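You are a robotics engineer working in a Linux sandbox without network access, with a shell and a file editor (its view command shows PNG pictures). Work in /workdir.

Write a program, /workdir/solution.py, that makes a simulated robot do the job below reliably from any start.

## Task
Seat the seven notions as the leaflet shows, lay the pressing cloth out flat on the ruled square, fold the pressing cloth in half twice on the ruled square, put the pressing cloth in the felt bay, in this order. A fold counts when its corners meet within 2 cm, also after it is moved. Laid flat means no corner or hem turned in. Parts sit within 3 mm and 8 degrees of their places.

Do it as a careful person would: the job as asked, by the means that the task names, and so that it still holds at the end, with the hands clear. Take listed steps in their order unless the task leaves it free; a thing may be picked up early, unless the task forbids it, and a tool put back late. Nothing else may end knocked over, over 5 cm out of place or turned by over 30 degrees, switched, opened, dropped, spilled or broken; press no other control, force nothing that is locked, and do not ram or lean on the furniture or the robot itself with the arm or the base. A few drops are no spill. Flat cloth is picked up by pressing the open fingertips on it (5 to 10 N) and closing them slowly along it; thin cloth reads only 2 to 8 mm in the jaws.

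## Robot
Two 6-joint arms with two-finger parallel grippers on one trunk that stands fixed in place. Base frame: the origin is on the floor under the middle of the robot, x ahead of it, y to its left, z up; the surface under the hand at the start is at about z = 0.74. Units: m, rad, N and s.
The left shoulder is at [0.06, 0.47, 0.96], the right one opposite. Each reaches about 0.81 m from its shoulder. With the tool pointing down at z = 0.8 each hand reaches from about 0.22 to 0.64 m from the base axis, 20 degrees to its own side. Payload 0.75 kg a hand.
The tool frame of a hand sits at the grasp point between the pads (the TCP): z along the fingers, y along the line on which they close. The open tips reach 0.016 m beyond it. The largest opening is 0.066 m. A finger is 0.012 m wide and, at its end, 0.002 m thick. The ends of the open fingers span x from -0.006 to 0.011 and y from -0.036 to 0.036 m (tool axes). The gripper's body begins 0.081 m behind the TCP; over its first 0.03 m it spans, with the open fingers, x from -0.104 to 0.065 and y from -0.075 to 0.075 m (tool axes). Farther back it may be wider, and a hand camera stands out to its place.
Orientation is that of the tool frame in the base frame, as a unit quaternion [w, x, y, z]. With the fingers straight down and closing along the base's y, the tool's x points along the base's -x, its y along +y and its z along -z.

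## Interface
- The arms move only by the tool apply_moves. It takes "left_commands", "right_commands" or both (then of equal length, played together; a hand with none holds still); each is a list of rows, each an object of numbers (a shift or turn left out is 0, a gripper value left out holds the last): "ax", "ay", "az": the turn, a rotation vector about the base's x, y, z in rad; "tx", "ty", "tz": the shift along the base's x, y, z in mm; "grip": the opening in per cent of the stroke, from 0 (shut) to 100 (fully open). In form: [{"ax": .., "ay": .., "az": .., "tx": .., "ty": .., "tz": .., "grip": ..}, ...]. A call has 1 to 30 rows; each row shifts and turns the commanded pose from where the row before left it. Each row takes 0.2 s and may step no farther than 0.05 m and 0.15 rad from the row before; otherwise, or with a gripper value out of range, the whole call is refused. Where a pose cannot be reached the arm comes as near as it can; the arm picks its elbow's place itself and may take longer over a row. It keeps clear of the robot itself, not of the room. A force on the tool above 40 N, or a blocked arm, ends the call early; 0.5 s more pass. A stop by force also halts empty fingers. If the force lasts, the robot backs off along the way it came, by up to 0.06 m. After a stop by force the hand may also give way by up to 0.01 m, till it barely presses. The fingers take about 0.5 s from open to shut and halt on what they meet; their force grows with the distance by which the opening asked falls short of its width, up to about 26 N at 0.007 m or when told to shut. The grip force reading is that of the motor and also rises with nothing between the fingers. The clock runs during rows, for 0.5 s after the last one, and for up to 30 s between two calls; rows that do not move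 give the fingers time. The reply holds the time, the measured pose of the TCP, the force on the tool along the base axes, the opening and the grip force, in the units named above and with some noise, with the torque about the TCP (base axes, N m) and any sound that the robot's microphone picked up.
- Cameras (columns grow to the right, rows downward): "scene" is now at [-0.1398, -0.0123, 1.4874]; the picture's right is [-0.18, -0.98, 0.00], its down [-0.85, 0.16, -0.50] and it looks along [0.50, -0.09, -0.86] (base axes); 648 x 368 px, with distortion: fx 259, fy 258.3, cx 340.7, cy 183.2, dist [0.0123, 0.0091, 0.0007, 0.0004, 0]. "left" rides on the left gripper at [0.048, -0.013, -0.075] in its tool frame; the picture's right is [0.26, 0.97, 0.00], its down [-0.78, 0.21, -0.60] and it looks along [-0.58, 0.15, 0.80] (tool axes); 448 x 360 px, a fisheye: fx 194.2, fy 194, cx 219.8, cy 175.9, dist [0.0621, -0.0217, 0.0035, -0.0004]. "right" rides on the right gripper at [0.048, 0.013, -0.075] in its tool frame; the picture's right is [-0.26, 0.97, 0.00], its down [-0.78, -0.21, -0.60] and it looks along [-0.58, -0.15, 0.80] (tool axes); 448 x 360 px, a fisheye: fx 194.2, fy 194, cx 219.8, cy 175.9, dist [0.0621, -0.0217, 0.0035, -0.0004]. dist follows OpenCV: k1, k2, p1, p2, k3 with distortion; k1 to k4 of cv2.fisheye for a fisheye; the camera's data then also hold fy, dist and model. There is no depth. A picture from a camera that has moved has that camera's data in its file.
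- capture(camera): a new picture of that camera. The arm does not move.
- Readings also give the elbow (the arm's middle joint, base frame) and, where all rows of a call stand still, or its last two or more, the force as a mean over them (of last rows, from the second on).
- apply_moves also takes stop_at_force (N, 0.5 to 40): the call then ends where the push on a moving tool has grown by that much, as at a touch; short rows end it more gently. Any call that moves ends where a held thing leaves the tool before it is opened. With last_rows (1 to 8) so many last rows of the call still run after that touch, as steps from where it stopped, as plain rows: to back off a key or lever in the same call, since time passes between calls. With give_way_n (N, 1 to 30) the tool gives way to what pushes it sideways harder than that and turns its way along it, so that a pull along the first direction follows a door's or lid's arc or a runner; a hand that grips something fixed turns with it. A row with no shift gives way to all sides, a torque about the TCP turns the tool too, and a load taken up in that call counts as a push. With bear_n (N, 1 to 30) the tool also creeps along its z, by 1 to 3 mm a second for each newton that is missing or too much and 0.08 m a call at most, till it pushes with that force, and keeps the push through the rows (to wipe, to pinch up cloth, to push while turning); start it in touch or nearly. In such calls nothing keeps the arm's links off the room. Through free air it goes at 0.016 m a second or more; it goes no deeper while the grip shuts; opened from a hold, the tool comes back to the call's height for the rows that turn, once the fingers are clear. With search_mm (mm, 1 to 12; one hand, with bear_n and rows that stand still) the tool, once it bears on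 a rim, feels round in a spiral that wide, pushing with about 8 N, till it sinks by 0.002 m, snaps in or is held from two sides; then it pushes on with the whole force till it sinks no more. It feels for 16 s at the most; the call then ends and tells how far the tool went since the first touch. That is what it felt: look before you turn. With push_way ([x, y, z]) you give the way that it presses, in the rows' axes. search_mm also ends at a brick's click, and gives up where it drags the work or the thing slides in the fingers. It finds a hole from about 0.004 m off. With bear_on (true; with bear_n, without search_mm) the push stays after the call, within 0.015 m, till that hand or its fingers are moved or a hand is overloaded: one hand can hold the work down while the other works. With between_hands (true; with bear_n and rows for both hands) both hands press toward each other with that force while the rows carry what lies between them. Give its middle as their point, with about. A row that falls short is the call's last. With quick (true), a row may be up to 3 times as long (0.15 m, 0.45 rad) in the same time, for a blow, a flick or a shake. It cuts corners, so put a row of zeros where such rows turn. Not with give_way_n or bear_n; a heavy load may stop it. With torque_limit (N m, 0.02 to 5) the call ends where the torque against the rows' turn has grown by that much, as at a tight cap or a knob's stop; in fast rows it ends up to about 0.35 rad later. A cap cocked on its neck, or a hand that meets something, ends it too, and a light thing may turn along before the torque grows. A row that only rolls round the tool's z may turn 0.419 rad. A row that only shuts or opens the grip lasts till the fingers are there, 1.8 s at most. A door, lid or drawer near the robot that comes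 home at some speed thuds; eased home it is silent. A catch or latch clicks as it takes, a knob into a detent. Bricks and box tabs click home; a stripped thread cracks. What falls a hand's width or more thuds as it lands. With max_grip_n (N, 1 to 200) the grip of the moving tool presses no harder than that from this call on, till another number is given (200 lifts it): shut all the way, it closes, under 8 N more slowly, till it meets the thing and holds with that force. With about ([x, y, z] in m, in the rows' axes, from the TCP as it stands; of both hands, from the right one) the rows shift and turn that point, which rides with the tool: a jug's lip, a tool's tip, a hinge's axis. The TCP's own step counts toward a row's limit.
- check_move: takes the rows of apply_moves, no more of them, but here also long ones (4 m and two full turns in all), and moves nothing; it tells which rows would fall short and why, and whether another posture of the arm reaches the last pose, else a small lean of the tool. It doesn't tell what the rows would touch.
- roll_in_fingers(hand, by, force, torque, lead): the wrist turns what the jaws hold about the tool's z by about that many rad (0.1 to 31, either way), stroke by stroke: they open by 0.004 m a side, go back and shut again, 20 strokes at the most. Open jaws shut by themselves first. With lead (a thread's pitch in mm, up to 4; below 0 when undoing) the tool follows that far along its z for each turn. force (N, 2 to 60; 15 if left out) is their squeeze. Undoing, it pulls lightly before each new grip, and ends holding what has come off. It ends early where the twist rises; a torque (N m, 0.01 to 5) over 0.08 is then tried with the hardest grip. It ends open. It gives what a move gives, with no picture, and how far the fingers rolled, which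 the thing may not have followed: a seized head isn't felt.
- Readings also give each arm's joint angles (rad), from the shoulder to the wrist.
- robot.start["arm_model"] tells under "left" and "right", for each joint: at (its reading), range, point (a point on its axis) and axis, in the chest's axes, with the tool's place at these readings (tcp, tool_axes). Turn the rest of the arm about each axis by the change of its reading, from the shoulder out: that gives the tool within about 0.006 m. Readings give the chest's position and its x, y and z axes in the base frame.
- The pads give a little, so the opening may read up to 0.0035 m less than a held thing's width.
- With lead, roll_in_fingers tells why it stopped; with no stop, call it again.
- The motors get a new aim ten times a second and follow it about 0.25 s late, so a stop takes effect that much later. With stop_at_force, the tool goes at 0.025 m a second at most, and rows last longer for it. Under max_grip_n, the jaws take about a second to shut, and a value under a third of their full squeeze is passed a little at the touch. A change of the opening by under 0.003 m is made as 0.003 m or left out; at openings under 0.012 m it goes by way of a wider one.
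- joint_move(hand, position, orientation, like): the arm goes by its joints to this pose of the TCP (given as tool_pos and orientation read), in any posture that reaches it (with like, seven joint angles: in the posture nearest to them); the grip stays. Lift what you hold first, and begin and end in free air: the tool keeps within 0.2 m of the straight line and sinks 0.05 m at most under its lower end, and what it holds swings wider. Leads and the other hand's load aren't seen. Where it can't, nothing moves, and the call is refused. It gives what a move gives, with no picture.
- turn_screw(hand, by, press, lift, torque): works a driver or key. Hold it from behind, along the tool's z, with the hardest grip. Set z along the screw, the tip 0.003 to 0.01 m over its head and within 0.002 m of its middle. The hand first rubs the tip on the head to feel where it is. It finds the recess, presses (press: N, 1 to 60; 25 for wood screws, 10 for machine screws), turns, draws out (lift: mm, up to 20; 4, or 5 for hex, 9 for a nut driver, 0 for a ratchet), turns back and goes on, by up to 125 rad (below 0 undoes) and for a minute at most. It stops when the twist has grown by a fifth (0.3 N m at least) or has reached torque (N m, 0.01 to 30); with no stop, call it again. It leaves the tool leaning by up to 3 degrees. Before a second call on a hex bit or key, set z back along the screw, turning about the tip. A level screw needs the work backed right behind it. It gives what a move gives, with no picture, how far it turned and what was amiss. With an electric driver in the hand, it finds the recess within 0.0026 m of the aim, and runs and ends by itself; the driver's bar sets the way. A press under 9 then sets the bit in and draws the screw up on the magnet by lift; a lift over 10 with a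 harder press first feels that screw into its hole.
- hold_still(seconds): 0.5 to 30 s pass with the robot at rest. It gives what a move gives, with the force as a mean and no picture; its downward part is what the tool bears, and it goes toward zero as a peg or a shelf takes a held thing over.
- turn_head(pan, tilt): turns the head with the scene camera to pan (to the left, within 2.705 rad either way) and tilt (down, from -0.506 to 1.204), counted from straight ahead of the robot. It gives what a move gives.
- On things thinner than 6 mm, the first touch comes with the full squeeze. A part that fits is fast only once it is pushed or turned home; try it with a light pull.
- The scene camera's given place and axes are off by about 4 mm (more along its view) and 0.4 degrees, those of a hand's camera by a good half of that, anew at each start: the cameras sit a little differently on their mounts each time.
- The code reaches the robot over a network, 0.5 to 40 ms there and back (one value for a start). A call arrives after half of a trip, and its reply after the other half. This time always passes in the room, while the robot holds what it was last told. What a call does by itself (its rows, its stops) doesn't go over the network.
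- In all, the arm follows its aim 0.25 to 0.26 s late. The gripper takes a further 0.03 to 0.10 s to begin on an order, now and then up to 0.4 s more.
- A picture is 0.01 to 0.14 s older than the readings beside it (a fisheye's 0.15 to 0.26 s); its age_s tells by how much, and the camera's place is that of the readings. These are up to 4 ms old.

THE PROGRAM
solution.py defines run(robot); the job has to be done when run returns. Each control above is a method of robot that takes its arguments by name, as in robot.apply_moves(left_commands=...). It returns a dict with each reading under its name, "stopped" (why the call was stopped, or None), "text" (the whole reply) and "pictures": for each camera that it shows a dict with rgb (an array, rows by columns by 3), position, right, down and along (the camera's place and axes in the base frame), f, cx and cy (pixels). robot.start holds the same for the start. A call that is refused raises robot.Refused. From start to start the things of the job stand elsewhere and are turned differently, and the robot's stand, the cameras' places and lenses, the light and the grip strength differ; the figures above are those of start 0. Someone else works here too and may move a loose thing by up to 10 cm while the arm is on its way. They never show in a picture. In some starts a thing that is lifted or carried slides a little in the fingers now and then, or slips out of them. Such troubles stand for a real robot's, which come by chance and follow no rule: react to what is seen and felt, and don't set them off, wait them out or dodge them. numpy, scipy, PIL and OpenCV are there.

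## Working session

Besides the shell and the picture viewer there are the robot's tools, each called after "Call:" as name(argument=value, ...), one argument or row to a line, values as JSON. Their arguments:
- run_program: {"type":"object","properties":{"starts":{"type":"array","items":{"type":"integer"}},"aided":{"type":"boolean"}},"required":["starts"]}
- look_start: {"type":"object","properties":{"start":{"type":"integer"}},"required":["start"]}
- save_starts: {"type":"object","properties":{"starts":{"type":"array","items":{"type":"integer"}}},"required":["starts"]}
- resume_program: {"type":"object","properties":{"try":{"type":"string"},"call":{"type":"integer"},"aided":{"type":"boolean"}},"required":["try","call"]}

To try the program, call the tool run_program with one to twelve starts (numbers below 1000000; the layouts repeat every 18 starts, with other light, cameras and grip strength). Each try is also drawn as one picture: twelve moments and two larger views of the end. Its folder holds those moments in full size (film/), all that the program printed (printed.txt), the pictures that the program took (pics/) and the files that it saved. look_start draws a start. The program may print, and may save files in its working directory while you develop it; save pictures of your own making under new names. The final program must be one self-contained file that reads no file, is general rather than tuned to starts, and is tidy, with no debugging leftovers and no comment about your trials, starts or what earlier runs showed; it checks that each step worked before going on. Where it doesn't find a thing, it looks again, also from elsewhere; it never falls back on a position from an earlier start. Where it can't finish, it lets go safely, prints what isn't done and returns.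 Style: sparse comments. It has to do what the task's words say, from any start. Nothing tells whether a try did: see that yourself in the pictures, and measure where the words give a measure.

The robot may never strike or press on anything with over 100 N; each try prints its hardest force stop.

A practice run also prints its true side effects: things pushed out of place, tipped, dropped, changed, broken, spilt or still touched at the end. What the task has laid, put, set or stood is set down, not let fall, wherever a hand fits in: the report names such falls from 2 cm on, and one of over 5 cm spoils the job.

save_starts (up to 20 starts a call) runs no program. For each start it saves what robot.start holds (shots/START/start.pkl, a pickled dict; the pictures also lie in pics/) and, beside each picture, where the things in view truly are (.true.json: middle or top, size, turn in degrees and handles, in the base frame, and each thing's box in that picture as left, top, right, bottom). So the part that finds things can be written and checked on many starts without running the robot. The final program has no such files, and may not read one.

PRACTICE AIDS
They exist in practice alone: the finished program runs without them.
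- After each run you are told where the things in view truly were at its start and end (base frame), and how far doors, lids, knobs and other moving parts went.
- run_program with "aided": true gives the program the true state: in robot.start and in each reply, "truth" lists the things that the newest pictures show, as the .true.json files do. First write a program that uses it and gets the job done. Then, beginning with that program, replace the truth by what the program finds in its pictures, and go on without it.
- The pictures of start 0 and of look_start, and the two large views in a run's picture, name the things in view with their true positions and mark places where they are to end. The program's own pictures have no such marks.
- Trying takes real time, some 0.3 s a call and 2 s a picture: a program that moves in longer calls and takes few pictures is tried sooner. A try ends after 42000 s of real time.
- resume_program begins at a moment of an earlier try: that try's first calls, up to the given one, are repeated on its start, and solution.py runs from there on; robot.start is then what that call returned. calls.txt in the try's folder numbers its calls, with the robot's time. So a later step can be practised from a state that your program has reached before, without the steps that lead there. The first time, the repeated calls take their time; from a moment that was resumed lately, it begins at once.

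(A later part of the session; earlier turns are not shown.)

```bash
cd /workdir && for f in runs/1[6-9]*/printed.txt runs/2*/printed.txt; do if grep -q " NO" $f && [ $(wc -l < $f) -lt 4 ]; then echo "$(echo $f | sed 's/runs.//; s/_start/\//; s/.printed.txt//') $(head -1 $f | sed 's/[0-9]* seated 0.3 | //; s/| [0-9]* /|/g; s/|turn [^|]*//g; s/|q [^|]*//g; s/, /,/g' | cut -c1-170)"; fi; done | tail -48; ./lg.sh 202 147 "615 t" 60 190
```

```text
167/39 559 flat 1.0 |f1 [5,13] |f2 NO [10,14] |f2 NO [7,15] |f2 NO [7,15] |hang NO [7,15] |flat NO [21,53]
167/40 570 flat NO 0.92 |flat NO 0.82 |flat NO 0.98
167/44 542 hang NO 0.9 |flat NO 0.97 |hang NO 0.9
167/46 577 flat 0.98 |f1 [1,4] |f2 [10] |f2 NO [14] |f2 NO [18] |f2 NO [17] |stowed NO [17] |hang NO [14] |hang NO [20,92]
167/48 625 flat NO 0.92 |flat NO 0.88 |flat NO 0.74
167/49 587 flat 1.0 |f1 [4,4] |f2 [14] |f2 [13] |stowed NO [36] |flat NO [92] |flat NO 0.56
167/50 592 flat NO 1.0 |flat NO 0.97 |flat 1.0 |f1 [4,10] |f2 [19] |f2 [21] |stowed [24]
167/53 623 flat 0.93 |f1 [5,12] |f2 NO [8,14] |f2 [17] |f2 [17] |stowed [22]
177/39 607 flat NO 0.92 |flat NO 0.93
177/44 590 flat 0.98 |f1 [6,13] |f2 NO [12,12] |f2 NO [12,13] |f2 NO [28] |hang NO [28]
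177/45 605 flat NO 0.93 |hang NO 0.93
177/46 585 flat NO 0.94 |flat 0.96 |f1 [4,9] |f2 NO [9,12] |f2 NO [9,12] |f2 NO [22]
177/50 634 flat NO 0.93 |flat NO 0.94
177/51 682 flat 0.96 |f1 [14,17] |flat NO [42,56]
194/55 619 flat NO 0.92
194/57 590 flat 0.99 |f1 [20,29] |f2 NO [18,33] |f2 NO [18,32] |f2 [22] |stowed [14]
194/65 577 flat NO 0.83
197/68 168 flat NO 0.99
198/65 116 hang NO [70] |flat NO 0.67
198/67 152 flat 0.98 |f1 [5,19] |f2 NO [3,5] |f2 [20] |stowed [16]
198/71 127 flat NO 0.83 |flat 0.97 |f1 [2,45] |f2 NO [47]
202/145 676 flat NO 0.96 |flat NO [92] |hang NO [95] |hang NO 0.51
202/146 627 flat NO 0.83 |hang NO 0.75 |flat NO 0.66 |hang NO 0.71
202/147 578 flat 0.96 |f1 [1,12] |f2 NO [1,11] |f2 NO [67] |hang NO [53] |hang NO [59] |hang NO [7,24]
 615 t 982.6 turn
 [[172,-1,10],[174,5,1],[-123,-41,1],[-123,-41,2]] top 16 [1,11]
 area 0.501 0.96 12 [([-149,110],12),([-124,-39],0),([179,4],1),([126,142],-2)]
624 second_fold True [0.0,65.5]
 627 t 1002.6 f2
 [[201,-7,11],[203,-2,1],[-96,-39,1],[-96,-40,2]] top 13 [1,11]
 area 0.498 0.8 11 [([-122,111],11),([-96,-38],0),([205,-18],27),([187,143],11)]
630 loose_corner [205,-18] [0.0,65.5]
633 loose_corner [-97,-39] [0.0,65.5]
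645 pinch_edge True [22.3,22.7]
664 take True [8.1,1.8]
667 landing ([[-112,94,9],[-91,-18,9]],[[184,128],[175,-8]],[[183,-12,12],[187,-6,1],[-108,-27,1],[-112,-21,9]]) [8.1,1.8]
 [call 671 stop] None ['left hand out of reach,approached as far as the arm can: row 9 (row 9: joint 4 at its end (1 is at the shoulder); short by 0.007 m and 0.087 rad)']
 [call 674 stop] None ['left hand out of reach,approached as far as the arm can: row 1 (row 1: joint 2 at its end (1 is at the shoulder); short by 0.009 m and 0.017 rad)']
 [call 675 stop] None ['left hand out of reach,approached as far as the arm can: row 1 (row 1: joint 2 at its end (1 is at the shoulder); short by 0.013 m and 0.14 rad)']
 [call 677 stop] None ['right hand out of reach,approached as far as the arm can: row 5 (row 5: joint 6 at its end (1 is at the shoulder); short by 0.003 m and 0.07 rad)']
678 second_fold False [16.0,16.4]
 [call 679 stop] None ['left hand out of reach,approached as far as the arm can: row 8 (row 8: joint 4 at its end (1 is at the shoulder); short by 0.01 m and 0.052 rad)']
 681 t 1106.0 f2
 [[213,-1,5],[211,1,1],[179,-4,14],[241,23,20]] top 25 [67]
 area 0.286 0.53 16 [([42,100],4),([97,-58],10),([278,3],0),([222,163],53)]
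 [call 682 stop] None ['left hand out of reach,approached as far as the arm can: row 3 (row 3: joint 4 at its end (1 is at the shoulder); short by 0.027 m and 0.105 rad)']
 [call 685 stop] None ['left hand out of reach,approached as far as the arm can: row 3 (row 3: joint 4 at its end (1 is at the shoulder); short by 0.027 m and 0.105 rad)']
691 shift_cloth None [16.0,0.0]
 [call 692 stop] None ['left hand out of reach,approached as far as the arm can: row 6 (row 6: joint 4 at its end (1 is at the shoulder); short by 0.025 m and 0.105 rad)']
 [call 695 stop] None ['left hand out of reach,approached as far as the arm can: row 3 (row 3: joint 4 at its end (1 is at the shoulder); short by 0.025 m and 0.105 rad)']
701 shift_cloth None [16.0,0.0]
 [call 702 stop] None ['left hand out of reach,approached as far as the arm can: row 6 (row 6: joint 4 at its end (1 is at the shoulder); short by 0.026 m and 0.105 rad)']
704 choose_pair ([([-102,29],(0,0),0.89),([113,-43],(1,0),0.61)],([0.,0.,0.])) [16.0,0.0]
716 pinch left [-79. 20. 3.] yaw -39 lean 34 drift [-1. -4. 18.] w 0.0023 True
 [call 717 stop] None ['left hand out of reach,approached as far as the arm can: row 5 (row 5: joint 4 at its end (1 is at the shoulder); short by 0.009 m and 0.035 rad)']
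730 pinch right [ 51. -26. 0.] yaw -18 lean 0 drift [ 2. -0. 18.] w 0.0014 True
730 take_two_corners True [2.3,1.4]
 [call 731 stop] None ['left hand out of reach,approached as far as the arm can: row 6 (row 6: joint 4 at its end (1 is at the shoulder); short by 0.008 m and 0.105 rad)']
731 lay_out False [2.3,1.4]
 735 t 1196.1 hang
 [[15,-61,1],[13,-57,1],[51,-60,1],[64,-42,4]] top 33 [53]
 [call 736 stop] None ['left hand out of reach,approached as far as the arm can: row 8 (row 8: joint 4 at its end (1 is at the shoulder); short by 0.023 m and 0.052 rad)']
 [call 739 stop] None ['left hand out of reach,approached as far as the arm can: row 5 (row 5: joint 4 at its end (1 is at the shoulder); short by 0.012 m and 0.052 rad)']
745 shift_cloth None [0.0,0.0]
 [call 746 stop] None ['left hand out of reach,approached as far as the arm can: row 8 (row 8: joint 4 at its end (1 is at the shoulder); short by 0.034 m and 0.07 rad)']
748 choose_pair ([([-81,41],(0,0),1.38),([-99,-111],(1,1),0.62)],([0.,0.,0.])) [0.0,0.0]
758 pinch left [-58. 22. 3.] yaw -61 lean 30 drift [-1. -3. 14.] w 0.0018 True
762 take_two_corners False [1.8,65.9]
 766 t 1256.0 hang
 [[-38,-15,5],[-38,-10,1],[-2,-16,1],[20,-2,4]] top 36 [59]
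 [call 767 stop] None ['left hand out of reach,approached as far as the arm can: row 9 (row 9: joint 4 at its end (1 is at the shoulder); short by 0.031 m and 0.07 rad)']
 [call 770 stop] None ['left hand out of reach,approached as far as the arm can: row 9 (row 9: joint 4 at its end (1 is at the shoulder); short by 0.012 m and 0.052 rad)']
776 shift_cloth None [0.0,0.0]
 [call 777 stop] None ['left hand out of reach,approached as far as the arm can: row 9 (row 9: joint 4,6 at its end (1 is at the shoulder); short by 0.01 m and 0.035 rad)']
 [call 780 stop] None ['left hand out of reach,approached as far as the arm can: row 3 (row 3: joint 4,6 at its end (1 is at the shoulder); short by 0.019 m and 0.052 rad)']
786 shift_cloth None [0.0,0.0]
 [call 787 stop] None ['left hand out of reach,approached as far as the arm can: row 6 (row 6: joint 4,6 at its end (1 is at the shoulder); short by 0.008 m and 0.017 rad)']
789 choose_pair ([([-64,99],(0,0),1.28),([106,-55],(0,1),0.8)],([0.,0.,0.])) [0.0,0.0]
 [call 800 stop] stopped in row 4 (right hand): the held thing left the tool; the commanded pose is now the measured one []
803 pinch right [ 76. -49. 0.] yaw 5 lean 0 drift [ 1. 0. 18.] w 0.002 True
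 [call 805 stop] None ['left hand out of reach,approached as far as the arm can: row 17 (row 17: joint 4,6 at its end (1 is at the shoulder); short by 0.031 m and 0.07 rad)']
 [call 808 stop] None ['left hand out of reach,approached as far as the arm can: row 2 (row 2: joint 4,6 at its end (1 is at the shoulder); short by 0.009 m and 0.087 rad)']
 [call 811 stop] None ['left hand out of reach,approached as far as the arm can: row 1 (row 1: joint 4,6 at its end (1 is at the shoulder); short by 0.008 m and 0.035 rad)']
 [call 812 stop] None ['left hand out of reach,approached as far as the arm can: row 2 (row 2: joint 4,6 at its end (1 is at the shoulder); short by 0.009 m and 0.052 rad)']
```

```bash
cd /workdir && cat > sq.py <<'E'
from dev import *
# sq.py RUN from to cols px : all views as top views
ims=[]; px=int(sys.argv[5])
for v in views(sys.argv[1]):
    if int(sys.argv[2])<=v.call<=int(sys.argv[3]):
        plan=Plan(v.mat.p[0]+np.array([-0.2,0.2]),v.mat.p[1]+np.array([-0.2,0.2]),0.4/px,TABLE+0.002)
        im=np.ascontiguousarray(np.clip(plan.draw(v)*0.9,0,255).astype(np.uint8))
        if 'pressing cloth' in v.truth:
            C=np.array(v.truth['pressing cloth']['own_corners'])+v.mat.p-v.truth['ruled square']['top']
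            for k,c in enumerate(plan.index(C)): cv2.circle(im,tuple(int(x) for x in c.round()),3,[(255,0,0),(255,160,0)][k%2],1)
        if v.fisheye:
            c=plan.index((v.pose*v.mount.inverse())([0,0,TIP])); cv2.drawMarker(im,tuple(int(x) for x in c.round()),(255,0,255),0,8)
        ims.append(label(np.ascontiguousarray(im[::-1,::-1]),f'{v.call} {v.tag[:22]}'))
show('a',montage(ims,int(sys.argv[4]),1.0))
E
python3 sq.py 202_start145 677 810 6 270; cat src/d_cloth_sight.py
```

```text
CLOTH = 0.3
CHECK = CLOTH / 8
BAND = 0.0165
UNMATCHED = 1.1


def tints(rgb):
    """How green and how blue each pixel is, whatever its brightness."""
    r, g, b = np.moveaxis(rgb, -1, 0)
    level = (r + g + b) / 3 + 10
    return (g - (r + b) / 2) / level, (b - r) / level


def soft_step(x, width):
    return 0.5 + 0.5 * np.tanh(x / width)


def stripes(u, width):
    """1 on the gingham's blue bands; u runs from a hem that begins with a white one."""
    return soft_step(BAND / 2 - np.abs(wrap(u + BAND / 2, CHECK)), width)


def find_checks(view, mat):
    """Where the cloth's blue checks lie, on the ruled square or off it."""
    plan = Plan(mat.p[0] + np.array([-0.25, 0.3]), mat.p[1] + np.array([-0.56, 0.7]), 0.003, TABLE + 0.008)
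    rgb = plan.draw(view, blur(view.rgb, 0.6))
    blue, level = tints(rgb)[1].astype(np.float32), rgb.mean(-1)
    blue = np.where(level > 0.4 * np.median(level), np.maximum(blue, 0), 0).astype(np.float32)
    checks = (cv2.morphologyEx(blue, cv2.MORPH_TOPHAT, disc(6)) > 0.17) & (blue > 0.22)
    checks &= cv2.dilate(level, disc(5)) > 1.1 * np.median(level)
    count, parts = cv2.connectedComponents(cv2.dilate(checks.astype(np.uint8), disc(6)))
    spots = cv2.connectedComponents(checks.astype(np.uint8))[1]
    votes = [0] + [len(np.unique(spots[checks & (parts == i)])) for i in range(1, count)]
    return plan.points[checks & (parts == np.argmax(votes))] if max(votes) >= 6 else None


def pink_tray_edge(view, mat):
    """How far left of the middle of the ruled square the notions tray begins."""
    plan = Plan(mat.p[0] + np.array([-0.17, 0.02]), mat.p[1] + np.array([0.12, 0.27]), 0.002, TABLE + 0.01)
    green, blue = tints(plan.draw(view, blur(view.rgb, 0.8)))
    pink = cv2.morphologyEx((green / 2 + 0.75 * blue < -0.06).astype(np.uint8), cv2.MORPH_OPEN, disc(4)) > 0
    return min(mat.local(plan.points[pink])[:, 1], default=0.27) - 0.003


class Corner:
    """Where two hems meet; blue tells for each whether it begins with a blue band."""

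    def __init__(self, p, hems, blue=(0, 0), misfit=0.0):
        self.p, self.hems, self.blue, self.misfit = p, hems, blue, misfit
        self.inward = unit(unit(hems).sum(0))
        self.tip, self.missing = p, 0.0

    @property
    def short(self):
        return (self.tip - self.p) @ self.inward

    @property
    def folds_diagonally(self):
        return sum(self.blue) != 1

    def next_to(self, other):
        return max(self.misfit, other.misfit) < UNMATCHED and (sum(self.blue) + sum(other.blue)) % 2 == 1


class ClothMap:
    """The cloth on the ruled square, seen from above; free is the span of y that the trays leave uncovered."""

    def __init__(self, view, mat, cell=0.0015, height=0.001, free=(-1, 1)):
        self.view, self.mat = view, mat
        self.plan = plan = Plan(mat.p[0] + np.array([-0.24, 0.24]), mat.p[1] + np.array([-0.25, 0.25]), cell, TABLE + height)
        rgb = plan.draw(view, blur(view.rgb, 0.5))
        green, blue = tints(rgb)
        level = rgb.mean(-1)
        local = mat.local(plan.points)
        self.on_mat = (np.abs(local[..., :2]) < MAT / 2 - 0.003).all(-1) & (free[0] < local[..., 1]) & (local[..., 1] < free[1])
        bare = self.on_mat & (green > 0.11) & (level > 50)
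        bright, tint = (np.median(level[bare]), np.median(green[bare])) if bare.sum() > 100 else (150, 0.16)
        self.seen = cv2.erode((level > np.where(blue > 0.35, 0.22, 0.42) * bright).astype(np.uint8), disc(2)) > 0
        unruled = cv2.morphologyEx(np.where(self.seen, green, 0).astype(np.float32), cv2.MORPH_CLOSE, disc(2))
        self.cover = np.clip((0.75 - unruled / tint) / 0.55, 0, 1)
        self.blue = np.clip(blue * self.cover, -0.1, 1).astype(np.float32)
        checks = (self.blue > 0.25) & self.seen & (self.cover > 0.5)
        beyond = cv2.dilate(checks.astype(np.uint8), disc(int(0.02 / cell))) > 0
        mask = np.where(self.on_mat, self.cover > 0.5, beyond) & self.seen
        count, parts = cv2.connectedComponents(cv2.morphologyEx(mask.astype(np.uint8), cv2.MORPH_OPEN, disc(2)))
        votes = np.bincount(parts[checks & self.on_mat], minlength=count) * (np.arange(count) > 0)
        self.mask = ndimage.binary_fill_holes((votes > 0.15 * votes.max())[parts])
        self.area = self.mask.sum() * cell ** 2
        self.layers = np.dstack([self.cover, self.blue, self.seen, self.seen & self.on_mat]).astype(np.float32)
        rim = self.mask & ~ndimage.binary_erosion(self.mask)
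        self.rim = plan.points[rim & ndimage.binary_erosion(self.seen & self.on_mat, iterations=2)]
        self.enclosed = len(self.rim) / max(rim.sum(), 1)

    def sheet(self):
        """The four corners of spread or folded cloth: near left, near right, far right, far left."""
        if self.area < 0.012:
            return None
        box = cv2.boxPoints(cv2.minAreaRect((1e3 * self.plan.points[self.mask][:, :2]).astype(np.float32))) / 1e3
        box = np.c_[box, np.full(4, self.plan.z)]
        box = box[np.argsort([(bearing(self.mat.R.T @ (p - box.mean(0))) - np.pi / 2) % (2 * np.pi) for p in box])]
        guesses = [Corner(p, unit([box[(i + 1) % 4] - p, box[i - 1] - p]), misfit=np.inf) for i, p in enumerate(box)]
        return [self.square_corner(guess) or self.measured(guess) or guess for guess in guesses]

    def dent(self, corners):
        """How far the outline strays inside the straight sides between these corners."""
        sides = np.float32([1e3 * corner.p[:2] for corner in corners])
        return max(cv2.pointPolygonTest(sides, tuple(1e3 * p[:2]), True) for p in self.rim) / 1e3

    def square_corner(self, guess, start=0.035):
        """Where the hems near a guessed corner would meet, and the tip that the cloth has there."""
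        p, hems = guess.p, unit(guess.hems)
        for band in (0.04, 0.02, 0.012):
            along = np.linalg.solve(hems[:, :2].T, (self.rim - p)[:, :2].T)
            lines = []
            for u, v in (along, along[::-1]):
                near = (u > start) & (u < start + 0.08) & (np.abs(v) < band) & (v < u - 0.01)
                if near.sum() < 8 or np.ptp(u[near]) < 0.02:
                    return None
                slope = np.cov(u[near], v[near])[0, 1] / (np.var(u[near]) + 0.007 ** 2)
                lines.append((slope, v[near].mean() - slope * u[near].mean()))
            (a, b), (c, d) = lines
            p = p + np.linalg.solve([[1, -c], [-a, 1]], [d, b]) @ hems
            hems = unit(np.array([[1, a], [c, 1]]) @ hems)
        return self.measured(Corner(p, hems)) if hems[0] @ hems[1] > -0.37 else None

    def measured(self, corner):
        """The corner with the outline's outermost point near it and the area that the cloth leaves bare there."""
        near = self.rim[length(self.rim - corner.p) < 0.07]
        if len(near) < 6:
            return None
        depth = near @ corner.inward
        u, v = np.linalg.solve(corner.hems[:, :2].T, (self.plan.points[self.seen & ~self.mask] - corner.p)[:, :2].T)
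        corner.tip = near[depth < depth.min() + 0.002].mean(0)
        corner.missing = ((u > 0) & (v > 0) & (u + v < 0.09)).sum() * self.plan.cell ** 2
        return corner

    def outermost(self, p, inward, within):
        near = self.plan.points[self.mask & (length(self.plan.points - p) < within)]
        return near[near @ inward < (near @ inward).min() + 0.0015].mean(0) if len(near) > 50 else None

    def hem_near(self, p, inward, within=0.02):
        """The point of the outline that lies inward or outward of p."""
        u, v = ((self.rim - p) @ np.c_[np.cross(UP, inward), inward]).T
        near = (np.abs(u) < within) & (np.abs(v) < 0.03)
        return at_height(p + inward * np.median(v[near]), TABLE) if near.sum() > 10 else None

    def shift_since(self, earlier, p):
        """How far the cloth that lay round p on the earlier map has moved."""
        centre = self.plan.index(p)
        patch, field = (np.dstack([cv2.getRectSubPix(np.float32(layer * cloth.mask), (size, size), tuple(map(float, centre)))
                                   for layer in (cloth.cover, cloth.blue)]) for cloth, size in ((earlier, 55), (self, 99)))
        best = cv2.minMaxLoc(cv2.matchTemplate(field, patch, cv2.TM_SQDIFF))[2]
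        return self.plan.point(centre + best - 22) - self.plan.point(centre)

    def blue_side(self, way):
        """This direction or its opposite, whichever leads to the hem that begins with a blue band."""
        border = self.mask & ~ndimage.binary_erosion(self.mask, disc(int(0.012 / self.plan.cell)))
        u = (self.plan.points[border] - self.plan.points[self.mask].mean(0)) @ way
        return way * np.sign(self.blue[border][u > 0.11].mean() - self.blue[border][u < -0.11].mean())

    def band_edge(self, p, inward, blue_side):
        """The nearest point along the hem at which a blue band ends toward the blue side, as one does in its middle."""
        along = np.cross(UP, inward) * np.sign(np.cross(UP, inward) @ blue_side)
        u, v = lattice(np.arange(-CHECK, CHECK, 0.001), np.arange(0.002, 0.002 + CHECK, 0.002)).T
        _, blue, seen, _ = sample(self.layers, self.plan.index(p + np.outer(u, along) + np.outer(v, inward))).T
        waves = np.array([np.ones_like(u)] + [f(2 * np.pi * t / CHECK) for t in (u, v) for f in (np.cos, np.sin)])
        _, a, b, _, _ = np.linalg.lstsq((waves * seen).T, blue * seen, rcond=None)[0]
        return p + along * wrap(np.arctan2(b, a) * CHECK / (2 * np.pi) + BAND / 2, CHECK) * (np.hypot(a, b) > 0.04)

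    def corners(self, near=None, within=np.inf):
        """The outline's points, those first that look most like the cloth's own corners."""
        found = []
        reach = int(0.02 / self.plan.cell)
        for outline in cv2.findContours(self.mask.astype(np.uint8), cv2.RETR_EXTERNAL, cv2.CHAIN_APPROX_NONE)[0]:
            points = self.plan.point(outline[:, 0])
            a, b = (unit(unit(np.roll(points, k, 0) - points) + unit(np.roll(points, 2 * k, 0) - points)) for k in (reach, -reach))
            sharp = ndimage.gaussian_filter1d((a * b).sum(1), 2, mode="wrap")
            inside = sample(self.mask.astype(np.float32), self.plan.index(points + 0.008 * unit(a + b))) > 0.5
            for i in np.flatnonzero((sharp == ndimage.maximum_filter1d(sharp, reach, mode="wrap")) & (sharp > -0.75) & inside):
                if near is None or length(points[i] - near) < within:
                    found.append(self.match(points[i], unit(a[i] + b[i])))
                    found[-1].misfit += max(0.0, -0.3 - sharp[i])
        return sorted(found, key=lambda c: c.misfit + (0 if near is None else length(c.p - near)))

    def match(self, p, inward):
        """Fits the gingham's corner patterns to the outline's point p and keeps the best."""
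        u, v = np.meshgrid(*[np.arange(-0.009, 0.056, 0.003)] * 2)
        weight = np.exp(-(np.maximum(u, 0) ** 2 + np.maximum(v, 0) ** 2) / (2 * 0.035 ** 2))
        soft = np.clip(1.0 * length(p - self.view.pose.p) / self.view.focal[0], 0.002, 0.004)
        wedge = soft_step(u, soft) * soft_step(v, soft)
        inner = weight * soft_step(u - 0.002, 0.001) * soft_step(v - 0.002, 0.001)
        angles = bearing(inward) + np.array([np.pi / 4, -np.pi / 4])

        def frame(x):
            return p - 0.002 * inward + np.r_[x[:2] * 0.005, 0], heading(angles + 0.15 * x[2:4]) * (1 + 0.07 * x[4:, None])

        def misses(x, pattern):
            origin, hems = frame(x)
            cover, blue, seen, known = np.moveaxis(sample(self.layers, self.plan.index(
                origin + u[..., None] * hems[0] + v[..., None] * hems[1])), -1, 0)
            w = inner * seen + 1e-6
            blue, pattern = (z - np.average(z, weights=w) for z in (blue, pattern))
            blue, pattern = (z / np.sqrt((w * z * z).sum() + 1e-4) for z in (blue, pattern))
            outline = np.where(known > 0.5, cover - wedge, 0.25) * np.sqrt(weight / weight.sum()) * 5
            return np.r_[outline.ravel(), (1.3 * np.sqrt(w) * (blue - pattern)).ravel(), 0.1 * x]

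        best = Corner(*frame(np.zeros(6)), misfit=UNMATCHED)
        for blue in itertools.product((0, 1), repeat=2):
            a, b = (stripes(z - BAND * k, soft) for z, k in zip((u, v), blue))
            x, cost = descend(lambda x: misses(x, a * b + 0.2 * (a + b)), np.zeros(6))
            if cost < best.misfit:
                best = Corner(*frame(x), blue, cost)
        return best
```

View /workdir/view/a.png

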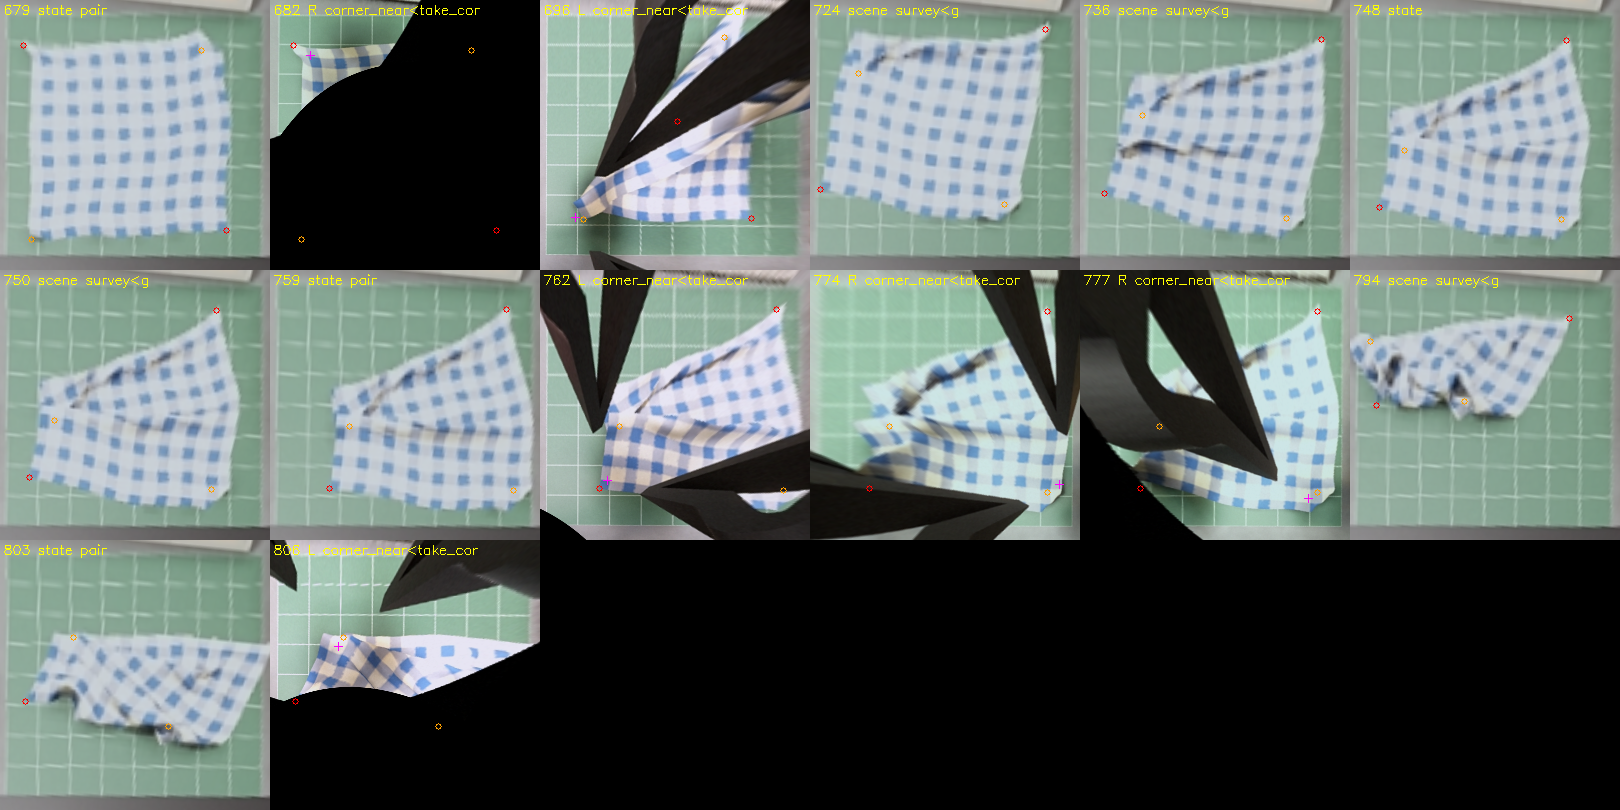

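```bash
cd /workdir && cat > t_pair.py <<'E'
import re,glob,sys,numpy as np
np.set_printoptions(precision=0,suppress=True,linewidth=200)
rows=[]
for f in sorted(glob.glob('runs/*_start*/log.txt')):
    if int(f[5:8])<int(sys.argv[1]): continue
    t=open(f).read(); parts=t.split(' take_two_corners '); 
    for k in range(len(parts)-1):
        m=re.findall(r'choose_pair (\(\[.*\]), array',parts[k])
        if not m: continue
        (a,ba,ma),(b,bb,mb)=eval(m[-1][1:]); a,b=np.array(a),np.array(b)
        P=re.findall(r'pinch (\w)\w+ (\[.*?\]) .* w (\S+) (\w+)',parts[k].split('choose_pair')[-1])
        after=parts[k+1].split('choose_pair')[0]
        s=re.search(r'true \[.*?\] (\[.*\])',after); n=len(re.findall('sweep_out|draw_out',after)); ok='first_fold' in after
        fl=re.search(r'flat\n.*\n\s+area (\S+)',after)
        rows.append((k>0,round(np.degrees(np.arctan2(b[0]-a[0],a[1]-b[1]))),f"{f[5:8]}/{f[14:-8]} r{k} span {np.linalg.norm(a-b):.0f} {a}{ba[0]}{ba[1]} {b}{bb[0]}{bb[1]} {''.join(p[0] for p in P)} {s and s[1]} sw{n} {fl and fl[1]} {'OK' if ok else '--'}"))
for r in sorted(rows): print(r[1],re.sub(r'\.(?=[ \]])','',re.sub(' +',' ',r[2])))
E
python3 t_pair.py 190
```

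```text
-97 194/65 r0 span 177 [ 84 122]01 [-91 145]00 rl [259 228 277 242] sw0 0.835 --
45 198/74 r0 span 174 [ 24 177]00 [148 55]01 rl [280 278 293 297] sw1 0.961 OK
50 197/67 r0 span 241 [-41 184]00 [143 29]01 rl [292 276 293 292] sw0 0.957 OK
51 197/57 r0 span 161 [ 3 144]00 [128 42]01 rl [279 280 290 288] sw1 0.943 OK
51 197/66 r0 span 217 [-27 178]00 [141 41]01 rl [283 284 289 287] sw3 0.922 OK
52 198/67 r0 span 151 [ -6 146]00 [113 53]01 rl [278 282 294 286] sw2 0.957 OK
53 198/57 r0 span 158 [ 0 153]00 [126 58]01 rl [279 278 292 297] sw1 0.946 OK
55 198/66 r0 span 194 [-32 159]00 [126 47]01 rl [278 280 290 296] sw1 0.957 OK
55 198/70 r0 span 228 [-46 184]00 [140 53]01 rl [282 280 294 297] sw2 0.899 OK
56 198/59 r0 span 170 [-25 144]00 [117 50]01 rl [274 273 292 296] sw1 0.969 OK
56 198/68 r0 span 224 [-42 178]00 [145 54]01 rl [283 280 293 296] sw1 0.972 OK
60 198/71 r0 span 163 [-29 146]00 [113 65]01 rl [251 257 294 289] sw1 0.815 --
61 202/65 r0 span 211 [-72 150]00 [113 48]01 rl [269 277 282 274] sw2 0.985 OK
62 194/54 r0 span 186 [-54 157]00 [110 69]01 rl [283 279 295 300] sw1 0.98 OK
62 202/66 r0 span 225 [-65 160]00 [134 56]01 rl [283 282 290 287] sw1 0.964 OK
63 194/60 r0 span 173 [-49 152]00 [105 74]01 rl [278 281 293 291] sw1 0.985 OK
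63 194/64 r0 span 195 [-54 158]00 [120 71]01 rl [283 281 290 298] sw1 0.959 OK
64 194/57 r0 span 220 [-64 176]00 [133 79]01 rl [281 282 291 298] sw1 0.94 OK
64 194/59 r0 span 174 [-52 143]00 [104 67]01 rl [281 282 294 295] sw2 0.937 OK
64 194/61 r0 span 189 [-58 151]00 [112 69]01 rl [279 283 293 293] sw2 0.98 OK
65 202/147 r0 span 220 [-65 177]00 [134 83]01 rl [285 283 294 294] sw2 0.952 OK
65 202/150 r0 span 186 [-42 164]00 [127 86]01 rl [280 280 286 289] sw1 0.954 OK
65 202/151 r0 span 194 [-63 153]00 [112 70]01 rl [280 280 296 292] sw3 0.964 OK
66 197/61 r0 span 159 [-39 150]00 [106 85]01 rl [252 239 285 286] sw3 0.904 OK
66 202/144 r0 span 170 [-52 148]00 [103 79]01 rl [283 281 295 299] sw1 0.955 OK
66 202/145 r0 span 185 [-47 160]00 [122 85]01 rl [279 282 272 265] sw5 0.94 --
67 198/58 r0 span 209 [-71 157]00 [121 75]01 rl [279 279 292 292] sw1 0.989 OK
68 198/61 r0 span 172 [-38 187]00 [121 122]01 rl [271 274 279 286] sw4 0.934 OK
70 194/63 r0 span 174 [-40 149]00 [123 89]01 rl [278 251 267 299] sw4 0.959 OK
70 197/58 r0 span 186 [-54 152]00 [121 89]01 rl [281 278 293 295] sw2 0.953 OK
71 194/55 r0 span 171 [-45 172]00 [116 115]01 rl [280 278 294 295] sw2 0.89 --
73 194/58 r0 span 187 [-69 148]00 [109 92]01 rl [280 279 293 294] sw1 0.978 OK
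73 197/68 r0 span 180 [-71 155]00 [101 102]01 rl [280 280 293 297] sw3 0.995 --
73 202/69 r0 span 200 [-82 150]00 [109 91]01 rl [281 276 293 296] sw3 0.919 OK
74 198/65 r0 span 93 [-96 152]00 [ -7 126]01 r None sw0 None --
78 194/56 r0 span 196 [-91 149]00 [101 108]01 rl [280 277 292 296] sw1 0.926 OK
88 202/146 r0 span 229 [-143 149]00 [ 86 141]01 rl [182 249 290 280] sw3 0.828 --
-32 202/145 r3 span 303 [ 63 120]10 [-100 -136]00 l None sw0 None --
-11 202/146 r1 span 225 [-113 108]10 [-155 -113]11 lrrr None sw0 None --
-10 198/65 r1 span 298 [-109 152]00 [-163 -141]11 lr None sw0 0.691 --
-7 202/147 r2 span 153 [-81 41]00 [ -99 -111]11 l None sw0 None --
0 202/145 r2 span 299 [-127 111]11 [-127 -188]00 lr None sw0 None --
6 198/71 r1 span 301 [107 147]00 [ 136 -153]01 lr [281 262 293 294] sw2 0.95 OK
48 202/147 r3 span 229 [-64 99]00 [106 -55]01 rlll None sw0 None --
71 202/147 r1 span 227 [-102 29]00 [113 -43]10 lr None sw0 None --
87 202/146 r3 span 251 [-153 83]11 [98 72]10 rl None sw0 None --
89 202/146 r2 span 221 [-108 119]00 [113 116]00 rl None sw0 0.686 --
91 202/145 r1 span 287 [-152 157]10 [135 161]00 rl [288 129 271 269] sw0 0.709 --
```

```bash
cd /workdir && python3 - <<'E'
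def rep(f,a,b):
    s=open(f).read(); assert s.count(a)==1,(f,a,s.count(a)); open(f,'w').write(s.replace(a,b))
rep('src/f_notion_sight.py','(51, (0, 5), (11, 16))','(51, (2, 7), (11, 15))')
rep('src/f_notions.py','''        hold = Pose(UP * notion.waist - R @ [0, 0, TIP - (notion.waist - notion.tips) / np.cos(pitch)], R).inverse()
''','''        hold = Pose(UP * notion.waist - R @ [max(0, 0.0018 - 0.15 * depth), 0, TIP - depth / np.cos(pitch)], R).inverse()
''')
rep('src/f_notions.py','''    options = []
    for pitch in PITCHES:''','''    options, depth = [], notion.waist - notion.tips
    for pitch in PITCHES:''')
rep('src/f_notions.py','''(0.0, 0.46, 0.17, 0.0)],''','''(0.0, 0.46, 0.17, 0.0), (-0.16, 0.36, 0.2, -0.4), (-0.1, 0.5, 0.2, -1.2), (-0.15, 0.28, 0.19, -0.8)],''')
rep('src/f_notions.py','''    """Lowers the notion onto its seat; where it catches on the way in, it is tried a little aside."""
    arm = rig.right
    for aside in [np.zeros(3)] * 2 + list(0.0015 * heading(np.array([0, 2, 1, 3]) * np.pi / 2)):
''','''    """Lowers the notion onto its seat; where it catches on the way in, it is tried a little to the other side."""
    arm, axis, aside = rig.right, notion.hold.R[:, 2], np.zeros(3)
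    for _ in range(6):
''')
rep('src/f_notions.py','''        rig.move({arm: arm.pose.shifted(UP * (notion.entry + 0.007 - off[2]))}, 0.005)
''','''        rig.move({arm: arm.pose.shifted(UP * (notion.entry + 0.007 - off[2]))}, 0.005)
        if length(notion.hold.R[:, 2] - axis) > 0.25:
            break
        aside = 0.7 * aside - 0.0012 * unit(at_height(off, 0))
''')
E
cat > t_ins.py <<'E'
from dev import *
import os
from multiprocessing import Pool
class R: pass
def one(r):
    r=os.path.basename(r); V=[v for v in views(r) if v.fisheye]; out=[]; ins=[]
    for k,g in itertools.groupby(V,lambda v:v.tag[2:]):
        g=list(g)
        if 'look_at_tray' in k and len(g)>6 and 'chalk pen' in g[0].truth:
            hand=g[1].pose*g[1].mount.inverse(); ins.append((r,g[0].call,len(g),min(NAMES,key=lambda n:length(tpos(g[1],n)-hand.p))))
        if 'find_notions' in k and not out and 'felt bay' in g[0].truth and all(n in g[-1].truth for n in NAMES):
            for v in g: v.clear=in_clear(v)
            rig=R(); rig.mat=g[0].mat; c=tpos(g[0],'felt bay','top'); rig.tray=flat_pose(c[0]-0.065,c[1],0,TABLE+BOARD); plan=floor_plan(rig)
            for rings in ([[0,5],[11,16]],[[2,7],[11,15]]):
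                n=the_notions()[6]; n.rings=np.array(rings)/1e3
                S=[(a,length((p.p-tpos(g[-1],NAMES[6]))[:2])<0.008) for a,p in sightings(n,g,plan,20)]
                out+=[max([a for a,t in S if t],default=0),max([a for a,t in S if not t],default=0)]
    return r,out,ins
Rs=[r for r in sorted(glob.glob('runs/*_start*')) if int(r[5:8]) in (167,177,194,202)]
A=Pool(6).map(one,Rs); X=np.array([a[1] for a in A if a[1]]); print(len(X),np.percentile(X,[0,5,20,50,90,100],0).T); print(np.sort(X[:,2]-X[:,3])[:5],np.sort(X[:,0]-X[:,1])[:5]); print(sum((a[2] for a in A),[]))
E
time OMP_NUM_THREADS=1 python3 t_ins.py; nproc; python3 -c "
import pickle;s=pickle.load(open('shots/0/start.pkl','rb'));print(s['arm_model']['left']['range'])"
```

```text
48 [[0.     0.2298 0.322  0.5835 0.6912 0.7409]
 [0.     0.     0.     0.     0.     0.    ]
 [0.2829 0.3564 0.455  0.5664 0.6839 0.7321]
 [0.     0.     0.     0.     0.     0.    ]]
[0.2829 0.3138 0.3559 0.3573 0.3816] [0.     0.     0.2122 0.2624 0.2734]
[('167_start38', 427, 8, 'little pincushion'), ('167_start45', 93, 7, 'blue cotton reel'), ('167_start48', 95, 7, 'blue cotton reel'), ('167_start48', 230, 7, 'black cotton reel'), ('167_start48', 359, 7, 'round tape measure'), ('167_start53', 161, 10, 'red cotton reel'), ('177_start41', 100, 9, 'blue cotton reel'), ('177_start42', 358, 7, 'round tape measure'), ('177_start42', 488, 7, 'chalk pen'), ('177_start44', 336, 7, 'round tape measure'), ('177_start46', 152, 7, 'red cotton reel'), ('177_start51', 411, 22, 'little pincushion'), ('177_start53', 98, 7, 'blue cotton reel'), ('194_start55', 223, 10, 'black cotton reel'), ('194_start57', 241, 7, 'black cotton reel'), ('194_start58', 98, 10, 'blue cotton reel'), ('194_start58', 488, 8, 'little pincushion'), ('194_start59',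 452, 9, 'little pincushion'), ('194_start63', 159, 7, 'red cotton reel'), ('194_start63', 437, 7, 'little pincushion'), ('202_start144', 99, 7, 'blue cotton reel'), ('202_start144', 162, 11, 'red cotton reel'), ('202_start145', 89, 7, 'blue cotton reel'), ('202_start146', 217, 7, 'black cotton reel'), ('202_start147', 276, 7, 'tailors thimble'), ('202_start148', 92, 7, 'blue cotton reel'), ('202_start149', 554, 23, 'chalk pen'), ('202_start69', 93, 7, 'blue cotton reel'), ('202_start69', 223, 7, 'black cotton reel')]
2
[[-3.05433, 3.05433], [-1.81514, 1.22173], [0.0, 0.0], [0.03491, 3.10669], [-3.05433, 3.05433], [-1.8326, 2.19911], [-3.05433, 3.05433]]
real	0m57.645s
user	1m48.364s
sys	0m4.616s
```

```bash
cd /workdir && cat > t_turn.py <<'E'
import re,glob,sys,numpy as np,pickle,itertools
np.set_printoptions(precision=0,suppress=True,linewidth=200)
MX={0:(400,-80),1:(400,-130),2:(450,-130),3:(400,-180),4:(450,-130),5:(400,-80),6:(400,-80),7:(400,-80),8:(400,-180),11:(500,-80),12:(400,-180),15:(400,-180)}
for f in sorted(glob.glob('runs/*_start*/log.txt')):
    if int(f[5:8]) not in eval(sys.argv[1]): continue
    t=open(f).read()
    for m in re.finditer(r'turn\n\s+(\[\[.*\]\]).*\n\s+area \S+ \S+ (\d+) (.*)\n',t):
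        C=np.array([c[0] for c in eval(m[3])]); d=C[2]+C[3]-C[0]-C[1]; T=np.array(eval(m[1]))
        rest=t[m.end():]; l=re.search(r'landing (\(.*\)) (\[.*\])\n(?:.*call.*\n)*\d+ second_fold True.*\n.*f2\n\s+(\[\[.*\]\])',rest); x=''
        if l:
            tips,ends,TL=map(np.array,eval(l[1])); F=np.array(eval(l[3]))
            x=f'tipR-c3 {tips[1,:2]-TL[3,:2]} c0-end {TL[0,:2]-ends[1]} c0 moved {F[0,:2]-TL[0,:2]} c3-end {F[3,:2]-ends[1]} c3-c0 {F[3,:2]-F[0,:2]} L{ends[0,0]-ends[1,0]},{tips[0,0]-tips[1,0]}'
        print(re.sub(' +',' ',f'{f[5:8]}/{f[14:-8]} {MX.get(int(f[14:-8])%18)} ang {np.degrees(np.arctan2(d[1],d[0])):.0f} mid {C.mean(0).astype(int)} x {C[:,0]} {x}').replace('[ ','['))
E
python3 t_turn.py 194,198,202
```

```text
194/54 (400, -80) ang 0 mid [6 45] x [-152 -134 163 148] tipR-c3 [26 12] c0-end [25 -23] c0 moved [2 2] c3-end [25 -13] c3-c0 [-2 8] L-9,-9
194/56 (450, -130) ang 1 mid [-13 40] x [-171 -153 140 130] tipR-c3 [25 12] c0-end [18 -17] c0 moved [0 2] c3-end [22 -19] c3-c0 [4 -4] L-18,-10
194/57 (400, -180) ang 0 mid [3 44] x [-140 -151 160 146] tipR-c3 [20 8] c0-end [36 -20] c0 moved [-2 0] c3-end [22 -9] c3-c0 [-12 11] L-8,7
194/58 (450, -130) ang -1 mid [-14 42] x [-163 -167 141 133] tipR-c3 [15 18] c0-end [8 -23] c0 moved [3 2] c3-end [17 -22] c3-c0 [6 -1] L-22,2
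194/59 (400, -80) ang 1 mid [14 39] x [-143 -128 171 157] tipR-c3 [16 20] c0-end [22 -23] c0 moved [1 0] c3-end [18 -26] c3-c0 [-5 -3] L-8,-9
194/60 (400, -80) ang 1 mid [12 45] x [-142 -133 170 155] tipR-c3 [26 10] c0-end [19 -16] c0 moved [4 1] c3-end [27 -9] c3-c0 [4 6] L-2,-6
194/61 (400, -80) ang -1 mid [17 43] x [-135 -130 166 170] tipR-c3 [14 10] c0-end [39 -1] c0 moved [1 0] c3-end [22 -14] c3-c0 [-18 -13] L18,-2
194/63 None ang 0 mid [1 45] x [-155 -141 156 145] tipR-c3 [20 10] c0-end [19 -15] c0 moved [2 -1] c3-end [21 -12] c3-c0 [0 4] L-12,-7
194/64 None ang 1 mid [17 43] x [-138 -121 174 155] tipR-c3 [20 14] c0-end [25 -19] c0 moved [1 1] c3-end [23 -20] c3-c0 [-3 -2] L-16,-8
198/57 (400, -180) ang 1 mid [6 43] x [-147 -134 160 148] tipR-c3 [19 14] c0-end [17 -17] c0 moved [2 1] c3-end [18 -15] c3-c0 [-1 1] L-13,-9
198/58 (450, -130) ang 1 mid [-14 42] x [-170 -158 141 130] tipR-c3 [17 11] c0-end [19 -20] c0 moved [4 4] c3-end [18 -10] c3-c0 [-5 6] L-9,-10
198/59 (400, -80) ang 0 mid [15 40] x [-143 -123 174 153] tipR-c3 [19 16] c0-end [19 -21] c0 moved [2 1] c3-end [22 -19] c3-c0 [1 1] L-18,-11
198/61 (400, -80) ang -0 mid [26 39] x [-135 -117 179 177] tipR-c3 [24 -1] c0-end [25 -13] c0 moved [5 1] c3-end [27 -8] c3-c0 [-3 4] L8,-10
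198/66 (400, -180) ang -1 mid [17 39] x [-138 -128 171 163] tipR-c3 [14 21] c0-end [20 -24] c0 moved [4 3] c3-end [17 -24] c3-c0 [-7 -3] L-10,-7
198/67 None ang -0 mid [11 43] x [-135 -140 162 157] tipR-c3 [22 14] c0-end [19 -12] c0 moved [1 -1] c3-end [11 -12] c3-c0 [-9 1] L-19,-2
198/68 None ang 4 mid [-2 50] x [-153 -136 162 116] tipR-c3 [20 16] c0-end [14 -22] c0 moved [0 1] c3-end [24 -12] c3-c0 [10 9] L-38,-17
198/70 None ang 1 mid [14 43] x [-144 -127 173 154] tipR-c3 [19 10] c0-end [15 -15] c0 moved [0 0] c3-end [20 -7] c3-c0 [5 8] L-22,-9
198/71 None ang -2 mid [24 41] x [-137 -120 177 179] tipR-c3 [22 9] c0-end [18 -17] c0 moved [2 0] c3-end [27 -13] c3-c0 [7 4] L13,-6
198/74 (450, -130) ang 2 mid [-14 43] x [-167 -156 148 117] tipR-c3 [17 15] c0-end [15 -23] c0 moved [0 1] c3-end [20 -15] c3-c0 [5 7] L-27,-9
202/144 (400, -80) ang 1 mid [3 42] x [-151 -138 153 148] tipR-c3 [25 10] c0-end [26 -18] c0 moved [4 3] c3-end [24 -11] c3-c0 [-6 4] L-4,-4
202/147 (400, -180) ang 7 mid [8 54] x [-149 -124 179 126] 
202/150 (400, -80) ang 1 mid [4 46] x [-149 -137 159 146] tipR-c3 [3 18] c0-end [9 -22] c0 moved [-1 -2] c3-end [10 -25] c3-c0 [2 -1] L-31,-5
202/151 (400, -80) ang 1 mid [12 42] x [-144 -129 170 154] tipR-c3 [14 20] c0-end [16 -25] c0 moved [3 2] c3-end [15 -28] c3-c0 [-4 -5] L-15,-6
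202/65 (500, -80) ang -0 mid [-14 42] x [-175 -157 144 132] tipR-c3 [24 17] c0-end [20 -10] c0 moved [6 -3] c3-end [30 -12] c3-c0 [4 1] L-12,-15
202/66 (400, -180) ang 0 mid [15 42] x [-137 -131 169 161] tipR-c3 [15 18] c0-end [14 -21] c0 moved [2 5] c3-end [20 -17] c3-c0 [4 -1] L-18,-3
202/69 (400, -180) ang 7 mid [18 53] x [-137 -110 182 137] tipR-c3 [19 14] c0-end [3 -24] c0 moved [3 2] c3-end [20 -7] c3-c0 [14 15] L-52,-13
```

```bash
cd /workdir && cat > by.py <<'E'
from dev import *
# by.py RUNS cols : before and after stowing
ims=[]; px=230
for r in sys.argv[1].split(','):
    V=[v for v in views(r) if not v.fisheye]
    for v in V[-2:]:
        c=tpos(v,'pressing cloth'); plan=Plan(c[0]+np.array([-0.125,0.125]),c[1]+np.array([-0.125,0.125]),0.25/px,c[2])
        im=np.ascontiguousarray(np.clip(plan.draw(v)*0.9,0,255).astype(np.uint8))
        C=np.array(v.truth['pressing cloth']['own_corners'])+v.mat.p-v.truth['ruled square']['top']
        for k,c in enumerate(plan.index(C)): cv2.circle(im,tuple(int(x) for x in c.round()),2,[(255,0,0),(255,160,0),(0,0,255),(0,0,0)][k],1)
        ims.append(label(np.ascontiguousarray(im[::-1,::-1]),f'{r[:3]}/{r[9:]} {v.call}'))
show('a',montage(ims,int(sys.argv[2]),1.0))
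E
python3 by.py 202_start65,198_start68,202_start69,202_start150,202_start66,202_start144 6; grep -h "take_by_fold" runs/{202_start65,198_start68,202_start69,202_start150,202_start66,202_start144,202_start151,198_start74,198_start70}/log.txt
```

```text
773 take_by_fold True [0.0, 3.7]
258 take_by_fold True [0.0, 2.9]
772 take_by_fold True [0.0, 2.9]
726 take_by_fold False [0.0, 15.9]
748 take_by_fold False [0.0, 15.5]
768 take_by_fold True [0.0, 2.6]
734 take_by_fold False [0.0, 16.2]
751 take_by_fold True [0.0, 3.2]
727 take_by_fold True [0.0, 2.9]
731 take_by_fold True [0.0, 6.6]
271 take_by_fold True [0.0, 3.3]
281 take_by_fold False [0.0, 16.2]
300 take_by_fold True [0.0, 3.9]
```

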